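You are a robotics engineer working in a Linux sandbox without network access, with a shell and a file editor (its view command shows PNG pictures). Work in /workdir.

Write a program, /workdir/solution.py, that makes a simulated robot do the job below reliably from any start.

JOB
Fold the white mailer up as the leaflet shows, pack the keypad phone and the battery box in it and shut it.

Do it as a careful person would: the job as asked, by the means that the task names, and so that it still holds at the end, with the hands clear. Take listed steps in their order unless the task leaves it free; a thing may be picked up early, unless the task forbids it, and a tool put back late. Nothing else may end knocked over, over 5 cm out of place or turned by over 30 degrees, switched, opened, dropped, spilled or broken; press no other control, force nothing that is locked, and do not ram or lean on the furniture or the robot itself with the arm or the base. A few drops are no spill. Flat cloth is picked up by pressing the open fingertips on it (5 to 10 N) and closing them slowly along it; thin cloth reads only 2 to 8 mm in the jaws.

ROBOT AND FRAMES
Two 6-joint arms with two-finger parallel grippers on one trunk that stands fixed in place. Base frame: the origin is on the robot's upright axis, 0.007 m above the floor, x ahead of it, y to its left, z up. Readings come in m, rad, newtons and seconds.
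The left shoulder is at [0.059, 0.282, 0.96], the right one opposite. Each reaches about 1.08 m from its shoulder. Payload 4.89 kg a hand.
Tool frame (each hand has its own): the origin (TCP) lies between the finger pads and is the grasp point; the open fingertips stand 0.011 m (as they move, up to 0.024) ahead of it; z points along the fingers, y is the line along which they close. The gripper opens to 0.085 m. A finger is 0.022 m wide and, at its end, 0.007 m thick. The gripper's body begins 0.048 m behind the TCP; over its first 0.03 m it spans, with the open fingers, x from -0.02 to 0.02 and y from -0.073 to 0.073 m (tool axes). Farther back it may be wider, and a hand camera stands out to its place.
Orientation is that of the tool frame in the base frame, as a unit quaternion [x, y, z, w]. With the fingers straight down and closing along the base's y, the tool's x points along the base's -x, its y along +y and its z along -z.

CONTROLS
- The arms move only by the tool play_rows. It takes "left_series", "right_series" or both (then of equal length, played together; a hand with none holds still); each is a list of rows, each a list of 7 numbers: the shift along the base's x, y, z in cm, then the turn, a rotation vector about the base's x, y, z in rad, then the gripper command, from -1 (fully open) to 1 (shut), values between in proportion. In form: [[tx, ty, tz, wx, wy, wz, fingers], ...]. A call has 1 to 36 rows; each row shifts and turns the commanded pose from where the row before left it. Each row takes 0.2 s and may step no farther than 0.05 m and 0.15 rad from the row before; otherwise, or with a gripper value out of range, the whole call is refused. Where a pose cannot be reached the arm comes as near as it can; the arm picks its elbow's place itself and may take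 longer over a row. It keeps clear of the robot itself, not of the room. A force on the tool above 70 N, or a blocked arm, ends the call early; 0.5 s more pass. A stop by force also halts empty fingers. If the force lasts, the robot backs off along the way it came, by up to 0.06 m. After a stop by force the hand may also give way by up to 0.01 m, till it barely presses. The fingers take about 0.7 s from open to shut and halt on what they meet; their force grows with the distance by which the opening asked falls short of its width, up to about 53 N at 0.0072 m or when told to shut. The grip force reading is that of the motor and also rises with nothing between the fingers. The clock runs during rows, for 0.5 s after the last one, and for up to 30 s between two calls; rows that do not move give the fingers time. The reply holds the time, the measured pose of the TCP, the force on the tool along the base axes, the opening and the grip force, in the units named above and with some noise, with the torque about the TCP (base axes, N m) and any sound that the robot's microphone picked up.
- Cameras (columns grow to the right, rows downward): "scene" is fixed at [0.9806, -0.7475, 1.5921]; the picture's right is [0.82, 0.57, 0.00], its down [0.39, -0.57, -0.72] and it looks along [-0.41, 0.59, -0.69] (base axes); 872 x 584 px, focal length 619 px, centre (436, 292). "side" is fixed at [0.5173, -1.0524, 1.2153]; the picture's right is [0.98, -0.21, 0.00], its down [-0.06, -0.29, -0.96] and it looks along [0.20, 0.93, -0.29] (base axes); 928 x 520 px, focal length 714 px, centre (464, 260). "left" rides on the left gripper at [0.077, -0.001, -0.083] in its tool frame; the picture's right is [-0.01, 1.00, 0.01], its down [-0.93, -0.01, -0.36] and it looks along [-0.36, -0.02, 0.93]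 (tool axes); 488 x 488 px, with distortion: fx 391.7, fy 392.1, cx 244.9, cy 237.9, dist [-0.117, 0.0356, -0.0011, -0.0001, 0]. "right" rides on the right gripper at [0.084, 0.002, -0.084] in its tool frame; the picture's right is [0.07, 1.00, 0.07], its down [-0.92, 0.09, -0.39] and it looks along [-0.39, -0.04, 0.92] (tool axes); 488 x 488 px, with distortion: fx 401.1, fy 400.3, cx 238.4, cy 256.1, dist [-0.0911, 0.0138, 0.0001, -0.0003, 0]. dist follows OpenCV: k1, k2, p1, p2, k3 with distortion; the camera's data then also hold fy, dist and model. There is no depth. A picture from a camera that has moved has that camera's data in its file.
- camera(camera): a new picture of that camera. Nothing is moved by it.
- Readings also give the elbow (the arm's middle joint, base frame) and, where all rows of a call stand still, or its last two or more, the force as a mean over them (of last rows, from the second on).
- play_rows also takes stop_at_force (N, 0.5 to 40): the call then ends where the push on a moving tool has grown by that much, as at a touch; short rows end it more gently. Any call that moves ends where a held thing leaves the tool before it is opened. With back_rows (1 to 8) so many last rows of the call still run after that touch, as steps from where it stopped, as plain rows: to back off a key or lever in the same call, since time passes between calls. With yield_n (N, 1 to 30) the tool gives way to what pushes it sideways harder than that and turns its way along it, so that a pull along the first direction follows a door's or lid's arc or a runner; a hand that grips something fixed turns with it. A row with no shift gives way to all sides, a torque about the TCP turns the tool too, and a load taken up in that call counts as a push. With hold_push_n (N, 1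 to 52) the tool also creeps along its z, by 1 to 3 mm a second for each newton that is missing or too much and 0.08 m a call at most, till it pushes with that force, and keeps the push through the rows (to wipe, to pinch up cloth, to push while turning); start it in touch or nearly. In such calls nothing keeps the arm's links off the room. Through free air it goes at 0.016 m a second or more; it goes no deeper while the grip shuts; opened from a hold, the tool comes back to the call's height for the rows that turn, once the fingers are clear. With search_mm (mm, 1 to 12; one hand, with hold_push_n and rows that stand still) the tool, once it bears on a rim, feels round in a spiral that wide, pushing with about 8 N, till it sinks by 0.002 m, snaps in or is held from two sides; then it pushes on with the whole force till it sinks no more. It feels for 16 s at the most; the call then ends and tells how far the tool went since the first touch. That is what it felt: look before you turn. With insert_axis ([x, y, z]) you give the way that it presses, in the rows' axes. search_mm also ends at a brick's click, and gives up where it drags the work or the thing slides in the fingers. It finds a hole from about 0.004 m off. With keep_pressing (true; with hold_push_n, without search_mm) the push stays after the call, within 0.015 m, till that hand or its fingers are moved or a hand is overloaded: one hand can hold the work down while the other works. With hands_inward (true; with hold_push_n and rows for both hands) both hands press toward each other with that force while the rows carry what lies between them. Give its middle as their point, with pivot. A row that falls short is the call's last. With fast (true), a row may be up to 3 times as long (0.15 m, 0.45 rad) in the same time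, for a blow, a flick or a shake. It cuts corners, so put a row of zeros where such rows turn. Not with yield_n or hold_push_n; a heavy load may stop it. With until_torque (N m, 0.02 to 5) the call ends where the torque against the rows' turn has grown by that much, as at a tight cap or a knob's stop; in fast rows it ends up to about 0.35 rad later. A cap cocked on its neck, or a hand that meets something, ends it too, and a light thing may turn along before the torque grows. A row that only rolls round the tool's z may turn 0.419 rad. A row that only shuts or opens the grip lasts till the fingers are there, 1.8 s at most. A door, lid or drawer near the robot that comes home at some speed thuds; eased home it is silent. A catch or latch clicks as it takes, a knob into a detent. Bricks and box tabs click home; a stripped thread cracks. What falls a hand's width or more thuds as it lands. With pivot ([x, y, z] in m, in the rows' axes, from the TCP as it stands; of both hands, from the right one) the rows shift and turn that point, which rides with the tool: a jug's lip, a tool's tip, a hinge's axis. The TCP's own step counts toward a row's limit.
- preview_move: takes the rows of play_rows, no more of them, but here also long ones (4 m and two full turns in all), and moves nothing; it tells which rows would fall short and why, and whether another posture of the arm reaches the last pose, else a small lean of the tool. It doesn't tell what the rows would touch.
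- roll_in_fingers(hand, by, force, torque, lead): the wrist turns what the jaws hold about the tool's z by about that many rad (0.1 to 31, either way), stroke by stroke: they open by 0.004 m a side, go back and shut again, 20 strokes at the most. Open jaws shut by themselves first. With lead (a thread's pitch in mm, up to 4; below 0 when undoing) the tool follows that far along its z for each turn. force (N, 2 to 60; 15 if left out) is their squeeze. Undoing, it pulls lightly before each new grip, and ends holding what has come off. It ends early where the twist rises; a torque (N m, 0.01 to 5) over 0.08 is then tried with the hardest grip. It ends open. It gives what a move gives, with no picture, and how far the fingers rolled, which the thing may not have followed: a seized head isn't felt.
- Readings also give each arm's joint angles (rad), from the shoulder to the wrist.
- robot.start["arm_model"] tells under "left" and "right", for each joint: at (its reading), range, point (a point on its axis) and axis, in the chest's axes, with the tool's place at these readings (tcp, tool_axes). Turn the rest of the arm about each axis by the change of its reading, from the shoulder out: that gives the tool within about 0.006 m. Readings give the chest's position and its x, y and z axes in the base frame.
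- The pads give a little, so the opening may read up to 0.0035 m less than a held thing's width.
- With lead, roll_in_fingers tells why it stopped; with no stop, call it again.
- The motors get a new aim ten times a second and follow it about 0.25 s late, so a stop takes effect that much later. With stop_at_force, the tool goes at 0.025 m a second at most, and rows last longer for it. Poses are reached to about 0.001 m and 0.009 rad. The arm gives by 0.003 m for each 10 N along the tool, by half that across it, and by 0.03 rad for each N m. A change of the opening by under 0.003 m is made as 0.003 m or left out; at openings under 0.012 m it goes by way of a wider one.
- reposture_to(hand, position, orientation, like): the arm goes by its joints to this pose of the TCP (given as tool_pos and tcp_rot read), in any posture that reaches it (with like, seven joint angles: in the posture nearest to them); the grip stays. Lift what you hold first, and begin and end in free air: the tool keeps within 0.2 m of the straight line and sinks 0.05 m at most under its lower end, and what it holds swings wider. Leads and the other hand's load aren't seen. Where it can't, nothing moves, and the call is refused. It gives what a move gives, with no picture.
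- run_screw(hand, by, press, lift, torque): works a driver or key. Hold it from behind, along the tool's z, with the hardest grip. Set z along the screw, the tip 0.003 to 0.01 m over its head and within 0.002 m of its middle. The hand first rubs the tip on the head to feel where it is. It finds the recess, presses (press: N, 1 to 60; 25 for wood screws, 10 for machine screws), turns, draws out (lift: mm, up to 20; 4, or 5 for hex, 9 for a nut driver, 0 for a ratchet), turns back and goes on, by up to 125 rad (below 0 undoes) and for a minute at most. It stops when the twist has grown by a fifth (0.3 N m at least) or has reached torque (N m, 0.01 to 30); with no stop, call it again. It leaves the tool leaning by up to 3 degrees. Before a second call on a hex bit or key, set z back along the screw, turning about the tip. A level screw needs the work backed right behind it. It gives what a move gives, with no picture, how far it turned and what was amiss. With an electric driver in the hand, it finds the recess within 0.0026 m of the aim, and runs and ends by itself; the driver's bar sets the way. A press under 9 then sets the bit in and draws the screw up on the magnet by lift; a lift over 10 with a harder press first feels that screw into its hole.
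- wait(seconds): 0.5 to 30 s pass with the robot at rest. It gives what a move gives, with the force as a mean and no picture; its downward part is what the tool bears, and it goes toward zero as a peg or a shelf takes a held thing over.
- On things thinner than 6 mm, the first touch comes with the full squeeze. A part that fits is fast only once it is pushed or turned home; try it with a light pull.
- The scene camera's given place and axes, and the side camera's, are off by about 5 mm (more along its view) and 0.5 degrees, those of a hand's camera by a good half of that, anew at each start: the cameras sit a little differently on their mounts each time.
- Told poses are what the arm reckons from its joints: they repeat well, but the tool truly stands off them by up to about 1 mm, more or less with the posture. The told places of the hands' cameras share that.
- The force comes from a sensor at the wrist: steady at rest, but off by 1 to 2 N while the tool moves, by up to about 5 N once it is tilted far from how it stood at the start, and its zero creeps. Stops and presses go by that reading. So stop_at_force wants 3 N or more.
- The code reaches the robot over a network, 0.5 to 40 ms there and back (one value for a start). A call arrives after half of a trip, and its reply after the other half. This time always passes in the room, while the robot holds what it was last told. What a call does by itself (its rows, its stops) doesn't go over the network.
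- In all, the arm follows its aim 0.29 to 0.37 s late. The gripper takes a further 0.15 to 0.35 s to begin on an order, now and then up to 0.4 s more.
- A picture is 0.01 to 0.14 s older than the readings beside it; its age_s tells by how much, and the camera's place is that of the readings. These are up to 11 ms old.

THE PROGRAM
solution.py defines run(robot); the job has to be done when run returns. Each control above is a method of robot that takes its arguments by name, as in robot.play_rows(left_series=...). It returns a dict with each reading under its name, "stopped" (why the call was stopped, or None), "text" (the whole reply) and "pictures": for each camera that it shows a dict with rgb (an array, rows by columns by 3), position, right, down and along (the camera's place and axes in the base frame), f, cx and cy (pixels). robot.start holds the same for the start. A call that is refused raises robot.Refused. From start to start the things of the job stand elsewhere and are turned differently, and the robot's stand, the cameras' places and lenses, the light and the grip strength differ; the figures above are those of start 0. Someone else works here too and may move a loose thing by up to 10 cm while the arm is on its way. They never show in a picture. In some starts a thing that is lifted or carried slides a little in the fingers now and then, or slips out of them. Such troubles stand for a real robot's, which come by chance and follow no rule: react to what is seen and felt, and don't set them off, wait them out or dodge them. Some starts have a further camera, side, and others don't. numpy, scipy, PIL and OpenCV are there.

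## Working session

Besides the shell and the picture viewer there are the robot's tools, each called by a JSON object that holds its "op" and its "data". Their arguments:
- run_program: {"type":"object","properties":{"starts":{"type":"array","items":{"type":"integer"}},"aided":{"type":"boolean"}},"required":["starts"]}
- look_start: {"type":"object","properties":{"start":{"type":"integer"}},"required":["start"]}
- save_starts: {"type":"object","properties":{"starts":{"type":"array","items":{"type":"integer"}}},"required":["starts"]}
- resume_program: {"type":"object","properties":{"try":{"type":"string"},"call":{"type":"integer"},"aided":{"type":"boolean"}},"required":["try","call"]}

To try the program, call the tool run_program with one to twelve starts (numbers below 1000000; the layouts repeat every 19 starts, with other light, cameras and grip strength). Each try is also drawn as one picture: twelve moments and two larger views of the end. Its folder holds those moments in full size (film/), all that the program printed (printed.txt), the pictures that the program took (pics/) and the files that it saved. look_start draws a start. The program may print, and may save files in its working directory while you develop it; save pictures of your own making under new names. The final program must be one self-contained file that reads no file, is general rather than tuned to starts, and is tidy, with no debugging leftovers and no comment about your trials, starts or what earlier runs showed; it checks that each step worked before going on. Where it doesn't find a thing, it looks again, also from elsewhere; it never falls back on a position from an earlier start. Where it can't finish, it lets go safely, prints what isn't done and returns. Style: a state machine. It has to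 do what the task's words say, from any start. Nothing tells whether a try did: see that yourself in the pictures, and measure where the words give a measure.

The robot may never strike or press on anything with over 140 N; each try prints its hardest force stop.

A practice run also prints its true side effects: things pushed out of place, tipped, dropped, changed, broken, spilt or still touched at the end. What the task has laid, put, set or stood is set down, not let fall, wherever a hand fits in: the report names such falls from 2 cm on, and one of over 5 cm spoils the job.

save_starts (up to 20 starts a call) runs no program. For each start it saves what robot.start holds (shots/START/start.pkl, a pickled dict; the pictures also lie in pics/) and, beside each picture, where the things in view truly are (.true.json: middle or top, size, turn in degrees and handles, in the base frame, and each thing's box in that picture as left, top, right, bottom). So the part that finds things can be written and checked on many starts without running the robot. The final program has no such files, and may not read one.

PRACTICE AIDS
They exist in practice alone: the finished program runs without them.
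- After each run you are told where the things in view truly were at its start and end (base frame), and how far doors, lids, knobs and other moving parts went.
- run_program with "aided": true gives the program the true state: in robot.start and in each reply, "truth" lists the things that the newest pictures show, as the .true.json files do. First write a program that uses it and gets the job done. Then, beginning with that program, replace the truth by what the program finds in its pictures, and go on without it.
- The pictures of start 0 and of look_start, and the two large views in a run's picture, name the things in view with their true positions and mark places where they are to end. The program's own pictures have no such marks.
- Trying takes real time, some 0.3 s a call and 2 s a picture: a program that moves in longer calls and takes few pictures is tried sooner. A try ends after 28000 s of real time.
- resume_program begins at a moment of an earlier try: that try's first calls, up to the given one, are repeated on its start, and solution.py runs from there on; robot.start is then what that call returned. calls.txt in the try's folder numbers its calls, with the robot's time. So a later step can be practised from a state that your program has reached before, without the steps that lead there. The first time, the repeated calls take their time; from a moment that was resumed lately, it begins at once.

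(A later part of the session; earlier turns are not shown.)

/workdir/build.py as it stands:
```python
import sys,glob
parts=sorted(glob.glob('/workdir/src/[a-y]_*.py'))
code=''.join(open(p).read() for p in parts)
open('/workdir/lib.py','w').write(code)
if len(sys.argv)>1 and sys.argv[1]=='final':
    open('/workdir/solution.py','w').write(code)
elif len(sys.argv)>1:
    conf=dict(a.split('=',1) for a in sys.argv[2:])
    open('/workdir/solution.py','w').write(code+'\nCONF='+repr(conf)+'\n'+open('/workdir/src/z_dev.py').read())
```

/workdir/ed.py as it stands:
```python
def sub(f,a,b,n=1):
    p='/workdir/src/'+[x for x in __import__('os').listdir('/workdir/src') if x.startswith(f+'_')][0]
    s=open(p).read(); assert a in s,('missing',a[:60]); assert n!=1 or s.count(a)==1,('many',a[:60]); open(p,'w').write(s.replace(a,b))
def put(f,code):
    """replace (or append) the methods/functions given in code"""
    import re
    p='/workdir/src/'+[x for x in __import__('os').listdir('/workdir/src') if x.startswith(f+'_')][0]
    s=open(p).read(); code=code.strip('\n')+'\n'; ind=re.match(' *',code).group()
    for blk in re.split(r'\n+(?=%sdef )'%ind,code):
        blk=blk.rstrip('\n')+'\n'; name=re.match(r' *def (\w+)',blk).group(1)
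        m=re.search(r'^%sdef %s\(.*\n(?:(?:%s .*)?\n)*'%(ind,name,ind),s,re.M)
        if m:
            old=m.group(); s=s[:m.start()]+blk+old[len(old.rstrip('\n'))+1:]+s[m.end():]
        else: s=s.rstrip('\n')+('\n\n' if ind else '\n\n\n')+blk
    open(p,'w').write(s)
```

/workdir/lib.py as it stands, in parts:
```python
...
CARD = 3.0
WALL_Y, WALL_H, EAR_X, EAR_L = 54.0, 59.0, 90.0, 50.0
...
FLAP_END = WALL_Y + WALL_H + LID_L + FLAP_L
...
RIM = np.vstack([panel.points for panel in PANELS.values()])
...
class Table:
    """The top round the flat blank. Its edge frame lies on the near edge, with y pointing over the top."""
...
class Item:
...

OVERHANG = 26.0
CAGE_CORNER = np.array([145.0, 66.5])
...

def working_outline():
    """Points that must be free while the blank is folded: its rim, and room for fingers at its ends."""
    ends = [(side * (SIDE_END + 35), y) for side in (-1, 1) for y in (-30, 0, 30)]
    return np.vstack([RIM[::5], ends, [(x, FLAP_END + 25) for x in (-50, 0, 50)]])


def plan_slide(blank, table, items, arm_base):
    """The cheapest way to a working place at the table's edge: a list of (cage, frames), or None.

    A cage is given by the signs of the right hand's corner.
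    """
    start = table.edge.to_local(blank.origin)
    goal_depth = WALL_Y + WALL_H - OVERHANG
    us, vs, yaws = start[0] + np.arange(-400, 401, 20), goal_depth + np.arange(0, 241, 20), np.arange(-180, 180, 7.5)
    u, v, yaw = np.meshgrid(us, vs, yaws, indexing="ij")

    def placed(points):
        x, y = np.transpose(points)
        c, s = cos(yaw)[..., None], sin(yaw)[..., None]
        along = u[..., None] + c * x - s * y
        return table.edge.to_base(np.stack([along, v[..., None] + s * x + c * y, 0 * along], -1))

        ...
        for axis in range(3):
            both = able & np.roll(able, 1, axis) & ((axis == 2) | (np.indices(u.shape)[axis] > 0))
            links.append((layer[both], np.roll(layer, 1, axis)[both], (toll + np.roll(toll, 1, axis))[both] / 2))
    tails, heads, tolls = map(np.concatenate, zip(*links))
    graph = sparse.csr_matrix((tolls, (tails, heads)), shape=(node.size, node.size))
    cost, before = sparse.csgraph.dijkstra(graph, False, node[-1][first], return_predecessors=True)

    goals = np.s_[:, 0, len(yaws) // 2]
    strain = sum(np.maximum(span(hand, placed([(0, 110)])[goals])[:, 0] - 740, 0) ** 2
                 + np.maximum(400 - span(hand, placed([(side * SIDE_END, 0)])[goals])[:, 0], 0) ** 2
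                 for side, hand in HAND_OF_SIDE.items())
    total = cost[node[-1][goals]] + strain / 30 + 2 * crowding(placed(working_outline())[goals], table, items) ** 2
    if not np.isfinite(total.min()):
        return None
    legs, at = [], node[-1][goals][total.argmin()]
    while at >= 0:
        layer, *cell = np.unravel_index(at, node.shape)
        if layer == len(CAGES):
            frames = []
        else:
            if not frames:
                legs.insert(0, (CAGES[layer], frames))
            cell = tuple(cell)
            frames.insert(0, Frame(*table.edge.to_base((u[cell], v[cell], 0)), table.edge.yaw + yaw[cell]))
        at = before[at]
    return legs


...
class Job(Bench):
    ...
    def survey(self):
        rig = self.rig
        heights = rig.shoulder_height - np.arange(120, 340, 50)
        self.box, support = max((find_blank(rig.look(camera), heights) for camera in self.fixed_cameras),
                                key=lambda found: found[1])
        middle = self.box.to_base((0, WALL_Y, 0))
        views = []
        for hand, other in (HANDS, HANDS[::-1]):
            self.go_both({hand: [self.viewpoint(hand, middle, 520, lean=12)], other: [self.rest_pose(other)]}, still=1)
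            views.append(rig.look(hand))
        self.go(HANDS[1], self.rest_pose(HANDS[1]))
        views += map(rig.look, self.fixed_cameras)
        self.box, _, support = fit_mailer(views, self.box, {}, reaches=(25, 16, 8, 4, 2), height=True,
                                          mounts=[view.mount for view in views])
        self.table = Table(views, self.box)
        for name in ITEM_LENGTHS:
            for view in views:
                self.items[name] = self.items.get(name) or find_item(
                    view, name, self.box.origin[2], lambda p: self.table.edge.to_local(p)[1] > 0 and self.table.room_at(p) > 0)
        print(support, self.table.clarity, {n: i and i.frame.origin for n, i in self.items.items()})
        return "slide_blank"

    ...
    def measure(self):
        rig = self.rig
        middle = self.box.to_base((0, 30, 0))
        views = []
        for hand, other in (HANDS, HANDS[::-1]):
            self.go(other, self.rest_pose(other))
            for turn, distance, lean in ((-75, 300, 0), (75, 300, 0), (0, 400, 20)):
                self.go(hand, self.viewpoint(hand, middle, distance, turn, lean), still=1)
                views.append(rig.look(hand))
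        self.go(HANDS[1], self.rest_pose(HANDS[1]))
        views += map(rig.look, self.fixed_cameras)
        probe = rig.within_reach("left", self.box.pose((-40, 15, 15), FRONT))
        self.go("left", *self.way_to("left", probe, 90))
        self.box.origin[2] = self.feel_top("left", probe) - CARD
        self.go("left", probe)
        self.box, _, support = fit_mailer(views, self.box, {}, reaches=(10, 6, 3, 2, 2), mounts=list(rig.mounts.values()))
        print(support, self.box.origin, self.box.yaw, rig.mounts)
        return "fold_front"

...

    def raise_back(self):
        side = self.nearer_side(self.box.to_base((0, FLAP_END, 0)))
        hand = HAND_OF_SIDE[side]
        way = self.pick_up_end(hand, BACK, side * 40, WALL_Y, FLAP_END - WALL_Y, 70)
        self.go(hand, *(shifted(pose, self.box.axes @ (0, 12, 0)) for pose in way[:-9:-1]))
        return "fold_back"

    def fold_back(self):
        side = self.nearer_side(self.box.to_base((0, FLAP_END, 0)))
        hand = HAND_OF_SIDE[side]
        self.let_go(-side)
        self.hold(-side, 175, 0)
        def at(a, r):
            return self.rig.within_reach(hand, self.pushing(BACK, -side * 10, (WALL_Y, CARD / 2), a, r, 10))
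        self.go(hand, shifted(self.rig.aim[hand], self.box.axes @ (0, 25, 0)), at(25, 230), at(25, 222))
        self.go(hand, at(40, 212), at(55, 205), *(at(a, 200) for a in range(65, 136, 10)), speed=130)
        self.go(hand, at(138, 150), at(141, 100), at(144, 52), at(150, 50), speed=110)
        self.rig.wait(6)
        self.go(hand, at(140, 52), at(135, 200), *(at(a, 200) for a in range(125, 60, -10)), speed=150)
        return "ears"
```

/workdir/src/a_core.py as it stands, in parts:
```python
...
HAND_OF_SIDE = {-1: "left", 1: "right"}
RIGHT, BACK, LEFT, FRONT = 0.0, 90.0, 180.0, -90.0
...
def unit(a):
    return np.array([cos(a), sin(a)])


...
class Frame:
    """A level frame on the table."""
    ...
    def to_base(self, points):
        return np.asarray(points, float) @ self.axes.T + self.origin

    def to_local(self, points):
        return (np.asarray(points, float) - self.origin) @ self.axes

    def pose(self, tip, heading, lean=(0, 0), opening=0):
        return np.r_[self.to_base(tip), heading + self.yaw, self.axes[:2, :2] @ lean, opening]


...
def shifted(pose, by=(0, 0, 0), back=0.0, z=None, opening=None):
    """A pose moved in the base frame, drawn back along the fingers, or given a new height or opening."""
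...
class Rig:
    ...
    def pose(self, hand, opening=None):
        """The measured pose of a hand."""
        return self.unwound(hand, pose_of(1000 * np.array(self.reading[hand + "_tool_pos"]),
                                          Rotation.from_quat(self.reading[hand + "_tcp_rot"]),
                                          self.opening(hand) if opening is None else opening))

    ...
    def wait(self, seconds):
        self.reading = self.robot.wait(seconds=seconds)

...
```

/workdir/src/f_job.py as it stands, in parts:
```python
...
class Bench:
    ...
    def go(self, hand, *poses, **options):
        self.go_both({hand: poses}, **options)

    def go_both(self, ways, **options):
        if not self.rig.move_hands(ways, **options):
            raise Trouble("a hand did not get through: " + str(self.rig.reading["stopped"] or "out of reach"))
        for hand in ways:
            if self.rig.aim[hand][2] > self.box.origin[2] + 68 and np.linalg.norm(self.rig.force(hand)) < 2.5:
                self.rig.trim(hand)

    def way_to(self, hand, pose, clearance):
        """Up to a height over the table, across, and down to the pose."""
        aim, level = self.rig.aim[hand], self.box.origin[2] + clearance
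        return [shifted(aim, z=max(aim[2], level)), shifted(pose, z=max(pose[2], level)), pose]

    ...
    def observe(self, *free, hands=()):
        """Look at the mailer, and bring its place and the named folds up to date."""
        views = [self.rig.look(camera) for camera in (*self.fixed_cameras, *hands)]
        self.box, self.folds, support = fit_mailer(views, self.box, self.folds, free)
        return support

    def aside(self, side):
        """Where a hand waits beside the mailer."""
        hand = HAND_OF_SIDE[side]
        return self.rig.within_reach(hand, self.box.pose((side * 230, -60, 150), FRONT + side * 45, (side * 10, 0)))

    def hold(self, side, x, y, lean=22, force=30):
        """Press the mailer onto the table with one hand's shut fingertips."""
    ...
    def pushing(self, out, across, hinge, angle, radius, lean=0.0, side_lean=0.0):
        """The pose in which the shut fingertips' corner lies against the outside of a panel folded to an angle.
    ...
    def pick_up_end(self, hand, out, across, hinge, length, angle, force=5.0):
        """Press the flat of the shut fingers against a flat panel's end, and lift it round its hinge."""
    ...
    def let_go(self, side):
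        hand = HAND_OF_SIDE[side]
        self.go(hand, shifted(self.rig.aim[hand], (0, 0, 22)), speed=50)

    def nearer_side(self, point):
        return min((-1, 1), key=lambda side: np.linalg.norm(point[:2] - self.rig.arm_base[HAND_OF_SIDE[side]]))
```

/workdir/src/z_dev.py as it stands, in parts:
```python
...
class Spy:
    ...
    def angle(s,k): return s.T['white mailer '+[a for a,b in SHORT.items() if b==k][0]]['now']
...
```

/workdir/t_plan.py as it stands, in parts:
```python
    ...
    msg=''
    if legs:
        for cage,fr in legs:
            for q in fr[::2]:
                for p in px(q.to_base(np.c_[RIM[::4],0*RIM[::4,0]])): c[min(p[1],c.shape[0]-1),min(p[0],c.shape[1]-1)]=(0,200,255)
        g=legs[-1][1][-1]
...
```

```bash
cd /workdir && ./lg
```

```text
/workdir/runs/019_start15 s055_raise_back s061_fold_back s070_ears
begin 15:06:33
== fold_front
#46 t82 fold_front L(-230,-61,149) e(0,-1,-1) F(-1,0,0) box(-1,0,1 -0/0)
#47 t86 hold R(38,18,10) e(-2,0,0) F(-1,1,0)
#48 t88 hold R(39,18,3) e(-1,0,12) F(-4,-8,30)
#49 t89 hold R(39,18,3) e(-1,2,12) F(-1,-3,30)
#50 t92 fold_front L(-45,-103,-28) e(0,-1,1) F(-3,-2,-2) rF(-1,-3,30)
#51 t95 fold_front L(-45,-25,32) e(0,-4,4) F(-2,-10,5) rF(-1,-1,29) box(0,2,1 -0/0) F=141 lfe=-10 rfe=-10
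#52 t102 wait lF(-2,-8,3) rF(-1,-1,28) F=142 lfe=-15 rfe=-15
#53 t104 fold_front L(-45,-87,37) e(0,-1,0) F(-2,-1,-2) rF(-1,0,29) F=83 lfe=-1 rfe=-1
0.8042609853528628 81.61861031256241
== raise_back
#56 t108 pick_up_end L(-40,282,6) e(0,-1,0) F(1,-1,0) rF(-1,-1,29) box(0,1,1 1/0)
#57 t110 pick_up_end L(-41,283,0) e(-1,0,2) F(-1,-2,3) rF(-1,-1,29)
#58 t111 pick_up_end L(-41,275,1) e(-1,2,2) F(0,8,-1) rF(0,-2,29) box(0,0,1 1/0)
#59 t113 pick_up_end L(-41,272,38) e(-1,2,1) F(-1,5,0) rF(-1,0,29) B=5 L=6 T=2
#60 t117 pick_up_end L(-40,132,201) e(0,0,0) F(0,0,0) rF(-1,0,29) B=1 L=0
#61 t119 raise_back L(-39,246,122) e(1,0,0) F(0,-1,0) rF(-1,-1,29) T=0
== fold_back
#62 t120 let_go R(37,14,13) e(-2,0,0) F(-1,0,0) box(-1,-1,2 1/1)
#63 t123 hold R(173,0,10) e(-2,0,0) F(-1,1,1)
#64 t125 hold R(174,0,3) e(-1,0,13) F(-5,-6,32) box(-1,-1,1 1/0)
#65 t126 hold R(173,0,3) e(-1,2,13) F(-3,-1,31)
#66 t129 fold_back L(10,265,87) e(0,0,0) F(0,0,0) rF(-2,-1,31)
#67 t134 fold_back L(10,-77,141) e(0,0,-1) F(1,0,0) rF(-3,-1,30)
#68 t137 fold_back L(10,21,26) e(0,0,0) F(1,-1,0) rF(-3,-1,31)
#69 t143 wait rF(-2,-1,31)
#70 t148 fold_back L(10,150,176) e(0,0,0) F(2,-1,1) rF(-2,-1,31)
real 91 15:08:04
```

```bash
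cd /workdir
python3 - <<'E'
from ed import *
import re
sub('e','OVERHANG = 26.0','EDGE_Y = -35.0\nLAST_PULL = 55.0')
sub('e','goal_depth = WALL_Y + WALL_H - OVERHANG','goal_depth = LAST_PULL - EDGE_Y')
put('e','''
def working_outline():
    """Points that must be free while the blank is pulled over the edge and folded."""
    beside_lid = [(side * x, y) for side in (-1, 1) for x in (120, 160, 200) for y in (215, 255)]
    return np.vstack([RIM[::5], RIM[::5] - (0, LAST_PULL), np.array(beside_lid) - (0, LAST_PULL)])
''')
sub('e','placed([(0, 110)])','placed([(0, 110 - LAST_PULL)])')
sub('e','''    return legs''','''    if legs:
        last = legs[-1][1][-1]
        legs[-1][1].append(Frame(*last.to_base((0, -LAST_PULL, 0)), last.yaw))
    return legs''')
p='src/f_job.py'; s=open(p).read(); s=re.sub(r'    def pick_up_end.*?return way\n\n','',s,flags=re.S); open(p,'w').write(s)
sub('g','''        print(support, self.box.origin, self.box.yaw, rig.mounts)
        return "fold_front"''','''        self.table = Table(views, self.box)
        print(support, self.box.origin, self.box.yaw, self.table.edge.to_local(self.box.to_base([(-200, 0, 0), (200, 0, 0)])))
        return "raise_back"''')
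put('g','''
    def raise_back(self):
        side = self.nearer_side(self.box.to_base((0, FLAP_END, 0)))
        hand, helper = HAND_OF_SIDE[side], HAND_OF_SIDE[-side]

        def seesaw(z):
            return self.box.pose((-side * 30, -97, z), FRONT)

        under = self.under_flap(side, 0)
        self.go_both({helper: self.way_to(helper, seesaw(10), 70),
                      hand: self.way_to(hand, shifted(under, self.box.axes @ (side * 30, 0, 0)), 70)})
        self.go(helper, seesaw(-9), speed=20)
        self.go(hand, under, speed=50)
        self.go(helper, seesaw(10), speed=25)
        self.hold(-side, 40, 18)
        self.go(hand, *(self.under_flap(side, a) for a in range(5, 71, 5)), speed=130)
        self.go(hand, *(self.under_flap(side, a) for a in range(65, 19, -5)))
        self.go(hand, shifted(self.rig.aim[hand], self.box.axes @ (side * 110, 0, 0)), self.aside(side))
        self.folds.update(back=30, lid=3)
        print(self.observe("back", "lid"), self.folds["back"], self.folds["lid"])
        return "fold_front"

    def fold_front(self):
        side = self.nearer_side(self.box.to_base((0, FLAP_END, 0)))
        hand = HAND_OF_SIDE[side]
        way = [self.pushing(FRONT, side * 45, (WALL_Y, CARD / 2), a, 50, np.interp(a, [30, 130], [35, 10]), side * 8)
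               for a in np.linspace(-26, 148, 15)]
        self.go(hand, *self.way_to(hand, shifted(way[0], self.box.axes @ (0, -20, 0)), 90), way[0])
        self.go(hand, *way, speed=60)
        self.rig.wait(6)
        self.go(hand, *way[-2:6:-1], speed=110)
        self.go(hand, *self.way_to(hand, self.aside(side), 120))
        self.folds["front"] = 85
        print(self.observe("front"), self.folds["front"])
        return "fold_back"

    def fold_back(self):
        side = self.nearer_side(self.box.to_base((0, FLAP_END, 0)))
        hand = HAND_OF_SIDE[side]
        self.let_go(-side)
        self.hold(-side, 175, 10)

        def at(a, r):
            return self.pushing(BACK, -side * 10, (WALL_Y, CARD / 2), a, r, 0, side * 8)

        rising = [self.under_flap(side, a) for a in range(20, 131, 10)]
        self.go(hand, shifted(rising[0], self.box.axes @ (side * 110, 0, 0)), rising[0])
        self.go(hand, *rising, speed=150)
        self.go(hand, at(138, 150), at(141, 100), at(144, 52), at(148, 50), speed=110)
        self.rig.wait(6)
        self.go(hand, at(140, 52), at(135, 170), *rising[:3:-1], speed=170)
        self.go(hand, shifted(self.rig.aim[hand], self.box.axes @ (side * 130, 0, 0)), self.aside(side))
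        self.let_go(-side)
        self.go(HAND_OF_SIDE[-side], self.aside(-side))
        self.folds.update(back=83)
        print(self.observe("front", "back", "lid"), self.folds)
        return "ears"
''')
put('f','''
    def under_flap(self, side, angle):
        """Fingertips hooked under the side of the tuck flap, with lid and back wall raised to an angle."""
        y, z = (WALL_Y, 6) + 185 * unit(angle) + np.interp(angle, [0, 90, 130], [0, 12, 6]) * unit(angle - 90)
        x, lean = np.interp(angle, [70, 120], [62, 20]), np.interp(angle, [70, 120], [40, 15])
        return self.box.pose((side * x, y, z), FRONT, (side * lean, np.interp(angle, [50, 80, 120], [0, 10, 0])))
''')
E
python3 build.py dev load=016_start15:9 until=ears
```

```text
(no output)
```

{"op": "resume_program", "data": {"try": "016_start15", "call": 9, "aided": true}}

```text
start 15: the program ran to its end; ended at 111 s after 50 calls; force stops 1, the hardest at 70 N; side effects: mailer is still touched; mailer front is still touched; picture: runs/020_start15/film.png
truly, at the start (base frame, m): white mailer middle [0.719, 0.017, 0.75], turned 120.0 degrees; keypad phone middle [0.768, -0.261, 0.757], turned 57.0 degrees; white mailer inside top [0.715, 0.015, 0.751], turned 120.0 degrees; battery box middle [0.491, 0.265, 0.757], turned -75.0 degrees; white mailer right inner wall middle [0.625, 0.18, 0.75], turned to 0.0 degrees (shut 90.0, open 0.0); white mailer right wall top middle [0.641, 0.152, 0.75], turned to 0.0 degrees (shut 90.0, open 0.0); white mailer right outer wall middle [0.658, 0.124, 0.75], turned to -0.0 degrees (shut 90.0, open 0.0); white mailer right front ear middle [0.734, 0.157, 0.75], turned to -0.0 degrees (shut 90.0, open 0.0); white mailer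 right back ear middle [0.591, 0.075, 0.75], turned to 0.0 degrees (shut 90.0, open 0.0); white mailer tuck flap middle [0.507, -0.104, 0.75], turned to -0.0 degrees (shut 90.0, open 0.0); white mailer left lid wing middle [0.626, -0.155, 0.75], turned to 0.0 degrees (shut 90.0, open 0.0); white mailer lid middle [0.575, -0.065, 0.75], turned to -0.0 degrees (shut 90.0, open 0.0); white mailer right lid wing middle [0.523, 0.025, 0.75], turned to 0.0 degrees (shut 90.0, open 0.0); white mailer left back ear middle [0.704, -0.122, 0.75], turned to 0.0 degrees (shut 90.0, open 0.0); white mailer back wall middle [0.646, -0.024, 0.75], turned to -0.0 degrees (shut 90.0, open 0.0); white mailer front wall middle [0.791, 0.058, 0.75], turned to 0.0 degrees (shut 90.0, open 0.0)
truly, at the end (base frame, m): white mailer middle [0.497, -0.095, 0.75], turned -65.0 degrees; keypad phone middle [0.768, -0.261, 0.757], turned 57.0 degrees; white mailer inside top [0.501, -0.094, 0.751], turned -65.0 degrees; battery box middle [0.491, 0.265, 0.757], turned -75.0 degrees; white mailer front wall middle [0.467, -0.109, 0.771], turned to 135.4 degrees (shut 90.0, open 0.0); white mailer left front ear middle [0.418, -0.007, 0.771], turned to -3.5 degrees (shut 90.0, open 0.0); white mailer back wall middle [0.573, -0.06, 0.75], turned to 0.0 degrees (shut 90.0, open 0.0); white mailer right outer wall middle [0.549, -0.207, 0.75], turned to 0.0 degrees (shut 90.0, open 0.0); white mailer right front ear middle [0.513, -0.213, 0.771], turned to -3.5 degrees (shut 90.0, open 0.0); white mailer right back ear middle [0.619, -0.164, 0.75], turned to 0.4 degrees (shut 90.0, open 0.0); white mailer left outer wall middle [0.446, 0.016, 0.75], turned to 0.1 degrees (shut 90.0, open 0.0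); white mailer right wall top middle [0.563, -0.237, 0.75], turned to 0.0 degrees (shut 90.0, open 0.0); white mailer left wall top middle [0.432, 0.046, 0.75], turned to 0.1 degrees (shut 90.0, open 0.0); white mailer left back ear middle [0.524, 0.042, 0.75], turned to 0.3 degrees (shut 90.0, open 0.0); white mailer right inner wall middle [0.576, -0.266, 0.75], turned to 0.0 degrees (shut 90.0, open 0.0); white mailer lid middle [0.647, -0.026, 0.75], turned to 0.3 degrees (shut 90.0, open 0.0)
truly, parts that move: white mailer right inner wall turns from 90 (shut) to 0 (open) degrees: 0 at the start, 0 to 0 on the way, 0 at the end; white mailer right wall top turns from 90 (shut) to 0 (open) degrees: 0 at the start, 0 to 0 on the way, 0 at the end; white mailer right outer wall turns from 90 (shut) to 0 (open) degrees: -0 at the start, -0 to -0 on the way, 0 at the end; white mailer right front ear turns from 90 (shut) to 0 (open) degrees: -0 at the start, -3.5 to -0 on the way, -3.5 at the end; white mailer right back ear turns from 90 (shut) to 0 (open) degrees: 0 at the start, 0 to 0.4 on the way, 0.4 at the end; white mailer tuck flap turns from 90 (shut) to 0 (open) degrees: -0 at the start, -0 to 0.3 on the way, 0.3 at the end; white mailer left lid wing turns from 90 (shut) to 0 (open) degrees: 0 at the start, 0 to 0.2 on the way, 0.1 at the end; white mailer lid turns from 90 (shut) to 0 (open) degrees: -0 at the start, -0 to 0.5 on the way, 0.3 at the end
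```

```bash
cd /workdir && ./lg | head -1; ./lg | sed -n '/^#44/,$p'
```

```text
/workdir/runs/020_start15 s025_measure s045_raise_back s057_fold_front
#44 t77 feel_top L(-40,14,5) e(0,-1,0) F(0,0,0) touch
#45 t78 measure L(-40,14,12) e(0,-1,0) F(0,-1,-1) box(0,2,2 -0/0)
0.9224899598393574 [491.4 -92.1 748.2] -60.018791348535146 [[-200.3   33.1    0. ]
 [ 199.7   30.9    0. ]]
== raise_back
#46 t84 raise_back L(-92,238,6) e(0,-1,0) F(-2,-2,1) R(30,-97,10) e(0,0,0) F(0,0,1) box(0,1,2 0/0)
#47 t86 raise_back R(30,-97,-8) e(0,0,1) F(-1,1,1) box(1,-1,8 0/11) F=-1
#48 t87 raise_back L(-62,238,6) e(0,-1,0) F(-4,-3,0) box(1,-1,8 -1/11) B=-1
#49 t89 raise_back lF(-3,-3,0) R(29,-97,10) e(-1,0,0) F(0,-1,0) box(5,1,2 -4/0) B=-0
#50 t91 hold lF(-3,-2,0) R(40,18,10) e(0,0,1) F(-1,0,1)
#51 t93 hold R(40,18,3) e(0,0,13) F(-4,-6,34)
#52 t94 hold R(40,18,3) e(1,2,13) F(-4,-2,33)
#53 t97 raise_back L(-63,125,177) e(-1,-1,0) F(-2,-1,1) rF(-4,-1,32)
#54 t100 raise_back L(-63,227,67) e(-1,-1,0) F(-2,-3,0) rF(-3,-1,33)
#55 t104 raise_back L(-230,-61,150) e(0,-1,0) F(-1,-1,0) rF(-4,-1,33)
0.46684350132625996 32.23661477623242 3.896556356060359
== fold_front
#58 t107 fold_front L(-45,-104,-32) e(0,-2,0) F(-3,-4,-1) rF(-4,-1,33) box(0,1,2 -0/0)
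#59 t111 fold_front L(-44,-26,36) e(0,0,0) F(-1,-2,2) rF(-1,-1,5) box(0,3,2 -1/0) F=135 lfe=-4 rfe=-4 stops so far: 1, the hardest at 70 N stopped in row 15 (right hand): the force on the tool passed its limit at 70 N (the readings are from after the stop); the commanded pose is now the measured on
go_both:724 < go:720 < fold_front:889 < advance:811 < run:1011 Trouble('a hand did not get through: stopped in row 15 (right hand): the force on the tool passed its limit at 70 N (the readings are from after the stop); the commanded pose is now the measured one')
real 122 15:12:15
```

```bash
cd /workdir && ls && wc -l src/*.py
```

```text
__pycache__
build.py
dev.py
ed.py
exp.py
lay.py
lg
lib.py
mont.py
pics
runs
shots
solution.py
src
start0
t_blank.py
t_plan.py
t_table.py
v
vis.py
  227 src/a_core.py
  112 src/b_model.py
  160 src/c_vision.py
  109 src/d_table.py
   92 src/e_plan.py
   98 src/f_job.py
  140 src/g_steps.py
   74 src/z_dev.py
 1012 total
```

```bash
cd /workdir && cat src/a_core.py src/b_model.py
```

```text
"""Fold a roll-end mailer, pack a phone and a battery box in it, and shut it.

Lengths are in millimetres and angles in degrees; only Rig speaks the robot's units.
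"""
import cv2
import numpy as np
from scipy import ndimage, sparse
from scipy.spatial.transform import Rotation

HANDS = ("left", "right")
HAND_OF_SIDE = {-1: "left", 1: "right"}
RIGHT, BACK, LEFT, FRONT = 0.0, 90.0, 180.0, -90.0


class Trouble(Exception):
    """A step cannot be carried out."""


def sin(a):
    return np.sin(np.radians(a))


def cos(a):
    return np.cos(np.radians(a))


def bearing(v):
    return np.degrees(np.arctan2(v[1], v[0]))


def unit(a):
    return np.array([cos(a), sin(a)])


def wrap(a, period=360.0):
    return (a + period / 2) % period - period / 2


def turn_z(a):
    return np.array([[cos(a), -sin(a), 0.0], [sin(a), cos(a), 0.0], [0.0, 0.0, 1.0]])


# ---------------------------------------------------------------- poses
# A pose is [x, y, z, heading, lean x, lean y, opening]: the point between the fingertips,
# the side on which the hand's camera stands, and the way the hand leans from upright.

class Frame:
    """A level frame on the table."""

    def __init__(self, x, y, z, yaw):
        self.origin = np.array([x, y, z], float)
        self.yaw = float(yaw)
        self.axes = turn_z(yaw)

    def to_base(self, points):
        return np.asarray(points, float) @ self.axes.T + self.origin

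    def to_local(self, points):
        return (np.asarray(points, float) - self.origin) @ self.axes

    def pose(self, tip, heading, lean=(0, 0), opening=0):
        return np.r_[self.to_base(tip), heading + self.yaw, self.axes[:2, :2] @ lean, opening]


def tip_ahead(opening):
    return np.interp(opening, [0, 20, 40, 60, 85], [24, 23.8, 22.3, 18.8, 11])


def tool_of(pose):
    """The TCP's place and the tool's rotation at a pose."""
    swing = Rotation.from_rotvec([-pose[5], pose[4], 0], degrees=True)
    rot = swing * Rotation.from_euler("xz", [180, pose[3]], degrees=True)
    return pose[:3] - rot.apply([0, 0, tip_ahead(pose[6])]), rot


def pose_of(tcp, rot, opening):
    up = rot.apply([0, 0, -1])
    lean = unit(bearing(up)) * np.degrees(np.arctan2(np.hypot(*up[:2]), up[2]))
    swing = Rotation.from_rotvec([-lean[1], lean[0], 0], degrees=True)
    heading = bearing((swing.inv() * rot).apply([1, 0, 0]))
    return np.r_[tcp - up * tip_ahead(opening), heading, lean, opening]


def shifted(pose, by=(0, 0, 0), back=0.0, z=None, opening=None):
    """A pose moved in the base frame, drawn back along the fingers, or given a new height or opening."""
    pose = pose.copy()
    pose[:3] += np.asarray(by) + tool_of(pose)[1].apply([0, 0, -back])
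    if z is not None:
        pose[2] = z
    if opening is not None:
        pose[6] = opening
    return pose


def sole(pose):
    """How far the lowest point of the fingertips lies below the point between them."""
    x, y, z = np.abs(tool_of(pose)[1].as_matrix()[2])
    return 8 * x + (pose[6] / 2 + 5) * y + 3 * (np.hypot(x, z) - z)


# ---------------------------------------------------------------- robot

class Rig:
    """Moves the hands through poses and takes pictures."""

    ROW_TIME, ROWS_PER_CALL, ROW_SHIFT, ROW_TURN = 0.2, 36, 48.0, 0.145

    def __init__(self, robot):
        self.robot = robot
        self.reading = robot.start
        self.aim = {}
        self.mounts = {name: np.zeros(6) for name in robot.start["pictures"]}
        chest = np.array(robot.start["chest position"])
        self.arm_base = {hand: 1000 * (chest + robot.start["arm_model"][hand]["point"][0])[:2]
                         for hand in HANDS}
        self.shoulder_height = 1000 * chest[2]
        for hand in HANDS:
            self.resync(hand, self.opening(hand))

    def opening(self, hand):
        return 1000 * self.reading[hand + "_width"]

    def force(self, hand):
        return np.array(self.reading[hand + "_wrist_force"])

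    def pose(self, hand, opening=None):
        """The measured pose of a hand."""
        return self.unwound(hand, pose_of(1000 * np.array(self.reading[hand + "_tool_pos"]),
                                          Rotation.from_quat(self.reading[hand + "_tcp_rot"]),
                                          self.opening(hand) if opening is None else opening))

    def resync(self, hand, opening):
        self.aim[hand] = self.pose(hand, opening)

    def easy_heading(self, hand, point):
        """The heading that leaves the wrist in the middle of its range."""
        out = point[:2] - self.arm_base[hand]
        offset = np.degrees(np.arcsin(min(1.0, 133 / np.hypot(*out))))
        return bearing(out) + 180 + (offset if hand == "left" else -offset)

    def unwound(self, hand, pose):
        easy = self.easy_heading(hand, pose)
        return np.r_[pose[:3], easy + wrap(pose[3] - easy), pose[4:]]

    def stretch(self, hand, pose):
        """The share of its full length that the arm needs for a pose."""
        tcp, rot = tool_of(pose)
        up = rot.apply([0, 0, -1])
        wrist = tcp + 242 * up
        out = unit(self.easy_heading(hand, wrist) - 180)
        pitch = bearing([up[2], up[:2] @ out])
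        return np.hypot((wrist[:2] - self.arm_base[hand]) @ out - 100 * cos(pitch),
                        wrist[2] - self.shoulder_height + 100 * sin(pitch)) / 817

    def within_reach(self, hand, pose):
        """The pose, leant toward the arm's base as far as is needed to reach it."""
        pose = pose.copy()
        for _ in range(45):
            if self.stretch(hand, pose) < 0.965:
                break
            pose[4:6] += unit(bearing(self.arm_base[hand] - pose[:2]))
        return pose

    def track(self, hand, poses, speed):
        """One pose for each row of the way from the present aim through the given poses."""
        track = [self.aim[hand]]
        for goal in poses:
            start, goal = track[-1], self.unwound(hand, goal)
            count = max(1, int(np.ceil(np.linalg.norm(goal[:3] - start[:3]) / (speed * self.ROW_TIME))))
            while True:
                leg = np.linspace(start, goal, count + 1)
                rows = np.array(self.rows(leg))
                excess = max(10 * np.linalg.norm(rows[:, :3], axis=1).max() / self.ROW_SHIFT,
                             np.linalg.norm(rows[:, 3:6], axis=1).max() / self.ROW_TURN)
                if excess <= 1:
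                    break
                count = int(np.ceil(count * excess))
            track += list(leg[1:])
        return track

    @staticmethod
    def rows(track):
        tools = [tool_of(pose) for pose in track]
        return [np.r_[(p1 - p0) / 10, (r1 * r0.inv()).as_rotvec(), np.clip(1 - pose[6] / 42.5, -1, 1)].tolist()
                for (p0, r0), (p1, r1), pose in zip(tools, tools[1:], track[1:])]

    @staticmethod
    def nearest_on(track, pose):
        fine = np.vstack([np.linspace(a, b, 30) for a, b in zip(track, track[1:])])
        return fine[np.linalg.norm(fine[:, :6] - pose[:6], axis=1).argmin()]

    def trim(self, hand):
        """In free air, let the reckoned aim drift toward where the hand is measured to be."""
        self.aim[hand] = 0.85 * self.aim[hand] + 0.15 * self.pose(hand, self.aim[hand][6])

    def move(self, hand, *poses, **options):
        return self.move_hands({hand: poses}, **options)

    def move_hands(self, ways, speed=240.0, still=0, **options):
        """Play the hands' ways together; True if they were followed to the end."""
        tracks = {hand: self.track(hand, poses, speed) for hand, poses in ways.items()}
        length = max(map(len, tracks.values())) + still
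        for track in tracks.values():
            track += [track[-1]] * (length - len(track))
        for first in range(0, length - 1, self.ROWS_PER_CALL):
            parts = {hand: track[first:first + self.ROWS_PER_CALL + 1] for hand, track in tracks.items()}
            series = {hand + "_series": self.rows(part) for hand, part in parts.items()}
            self.reading = self.robot.play_rows(**series, **options)
            cut_short = self.reading["stopped"] or "out of reach" in self.reading["text"]
            for hand, part in parts.items():
                self.aim[hand] = part[-1]
                if "on the row's line" in self.reading["text"]:
                    self.aim[hand] = self.nearest_on(part, self.pose(hand, part[-1][6]))
                elif cut_short:
                    self.resync(hand, part[-1][6])
            if cut_short:
                for hand in set(HANDS) - set(ways):
                    if self.reading["stopped"]:
                        self.resync(hand, self.aim[hand][6])
                return False
        return True

    def wait(self, seconds):
        self.reading = self.robot.wait(seconds=seconds)

    def look(self, camera):
        return View(camera, self.robot.camera(camera=camera)["pictures"][camera], self.mounts[camera])


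# ---------------------------------------------------------------- the mailer
# Its frame: the origin under the middle of the floor panel, y toward the lid, z up.

CARD = 3.0
WALL_Y, WALL_H, EAR_X, EAR_L = 54.0, 59.0, 90.0, 50.0
SIDE_X, TOP_W, INNER_H = 93.3, 6.7, 57.5
LID_L, WING_X, WING_L, FLAP_L = 104.6, 82.0, 50.5, 53.4
SIDE_END = SIDE_X + WALL_H + TOP_W + INNER_H
FLAP_END = WALL_Y + WALL_H + LID_L + FLAP_L


class Panel:
    """A panel of the flat blank: where it hinges on its parent, and its runs of cut edge."""

    def __init__(self, parent, hinge, cuts):
        self.parent = parent
        self.hinge = np.r_[hinge, CARD / 2]
        self.axis = np.array([hinge[1], -hinge[0], 0]) / max(np.hypot(*hinge), 1)
        self.outline = np.vstack(cuts).astype(float)
        sense = np.sign(cv2.contourArea(self.outline.astype(np.float32), True))
        points, tangents = [], []
        for cut in cuts:
            for a, b in zip(np.array(cut, float), np.array(cut[1:], float)):
                count = int(round(np.hypot(*(b - a)) / 4))
                points += [a + (b - a) * (k + 0.5) / count for k in range(count)]
                tangents += [sense * unit(bearing(b - a))] * count
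        self.points = np.reshape(points, (-1, 2))
        self.tangents = np.reshape(tangents, (-1, 2))
        self.corner = self.outline.min(0) - 2
        self.mask = np.zeros((np.ptp(self.outline, axis=0)[::-1] + 5).astype(int), np.uint8)
        cv2.fillPoly(self.mask, [np.round(self.outline - self.corner).astype(np.int32)], 1)

    def covers(self, points):
        cells = np.clip(np.round(points - self.corner), 0, np.array(self.mask.shape[::-1]) - 1).astype(int)
        return self.mask[cells[:, 1], cells[:, 0]] > 0


def cut_blank():
    def mirrored(run, sx, sy=1):
        return [(sx * x, sy * y) for x, y in run]

    def both_halves(run):
        return run + mirrored(run, -1)[::-1]

    notch = [(11 * cos(a), 11 * sin(a) - 113) for a in (0, 25, 50, 77)]
    flap_corner = [(56 + 22 * cos(a), 249 + 22 * sin(a)) for a in (0, 22, 45, 68, 90)]
    wing = [(83, 116), (90, 117), (100, 122), (110, 129), (120, 140), (127, 151), (132.5, 160), (132.5, 194),
            (83, 212)]
    panels = {
        "floor": Panel(None, (0, 0), [[p] for p in both_halves([(SIDE_X, -WALL_Y), (SIDE_X, WALL_Y)])]),
        "front": Panel("floor", (0, -WALL_Y), [[(90, -54)], both_halves([(90, -113)] + notch), [(-90, -54)]]),
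        "back": Panel("floor", (0, WALL_Y), [[p] for p in both_halves([(90, 54), (90, 113)])]),
        "lid": Panel("back", (0, 113), [[p] for p in both_halves([(82.5, 113), (82.5, 217.6)])]),
        "flap": Panel("lid", (0, 217.6), [both_halves([(78, 217.6)] + flap_corner)]),
    }
    ear = [(90, 57), (136, 57), (140, 61), (140, 96), (115, 109.5), (90, 111.3)]
    for side in (-1, 1):
        for wall, sy in (("front", -1), ("back", 1)):
            run = mirrored(ear, side, sy)
            panels[wall + " ear", side] = Panel(wall, (side * EAR_X, 0), [run[:1], run[1:]])
        outer = [[(SIDE_X, -55.5)], [(140, -55.5), (152.3, -55.5)], [(152.3, 55.5), (140, 55.5)], [(SIDE_X, 55.5)]]
        top = [[(152.3, -51.5), (159, -51.5)], [(159, 51.5), (152.3, 51.5)]]
        inner = [[(159, -51.5), (SIDE_END, -48.7), (SIDE_END, -41)], [(SIDE_END, -16), (SIDE_END, 16)],
                 [(SIDE_END, 41), (SIDE_END, 48.7), (159, 51.5)]]
        panels["outer", side] = Panel("floor", (side * SIDE_X, 0), [mirrored(r, side) for r in outer])
        panels["top", side] = Panel(("outer", side), (side * 152.3, 0), [mirrored(r, side) for r in top])
        panels["inner", side] = Panel(("top", side), (side * 159, 0), [mirrored(r, side) for r in inner])
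        panels["wing", side] = Panel("lid", (side * WING_X, 0), [mirrored(wing, side)])
    return panels


PANELS = cut_blank()
RIM = np.vstack([panel.points for panel in PANELS.values()])
RIM_TANGENTS = np.vstack([panel.tangents for panel in PANELS.values()])
RIM_PANELS = [name for name, panel in PANELS.items() for _ in panel.points]


def fold_panels(frame, folds):
    """For each panel, the rotation and shift that take its flat coordinates to the base frame."""
    placed = {None: (frame.axes, frame.origin)}
    for name, panel in PANELS.items():
        rot, shift = placed[panel.parent]
        bend = cv2.Rodrigues(panel.axis * np.radians(folds.get(name, 0.0)))[0]
        placed[name] = rot @ bend, shift + rot @ (panel.hinge - bend @ panel.hinge)
    return placed


def rim_seen_from(eye, frame, folds):
    """Points on the rims of the faces turned to the eye, and tangents that keep the card on their left."""
    placed = fold_panels(frame, folds)
    points, tangents = [], []
    for name, panel in PANELS.items():
        rot, shift = placed[name]
        inside = (eye - shift) @ rot[:, 2] > CARD / 2
        points.append(panel.points @ rot[:, :2].T + shift + inside * CARD * rot[:, 2])
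        tangents.append(panel.tangents @ rot[:, :2].T * (1 if inside else -1))
    return np.vstack(points), np.vstack(tangents)


def in_sight(eye, points, frame, folds):
    """Which points no panel hides from the eye."""
    placed = fold_panels(frame, folds)
    clear = np.ones(len(points), bool)
    for name, panel in PANELS.items():
        rot, shift = placed[name]
        local, local_eye = (points - shift) @ rot, (eye - shift) @ rot
        share = (CARD / 2 - local[:, 2]) / (local_eye[2] - local[:, 2] + 1e-9)
        hits = local + share[:, None] * (local_eye - local)
        clear &= ~((share > 0) & (share < 1) & panel.covers(hits[:, :2]))
    return clear
```

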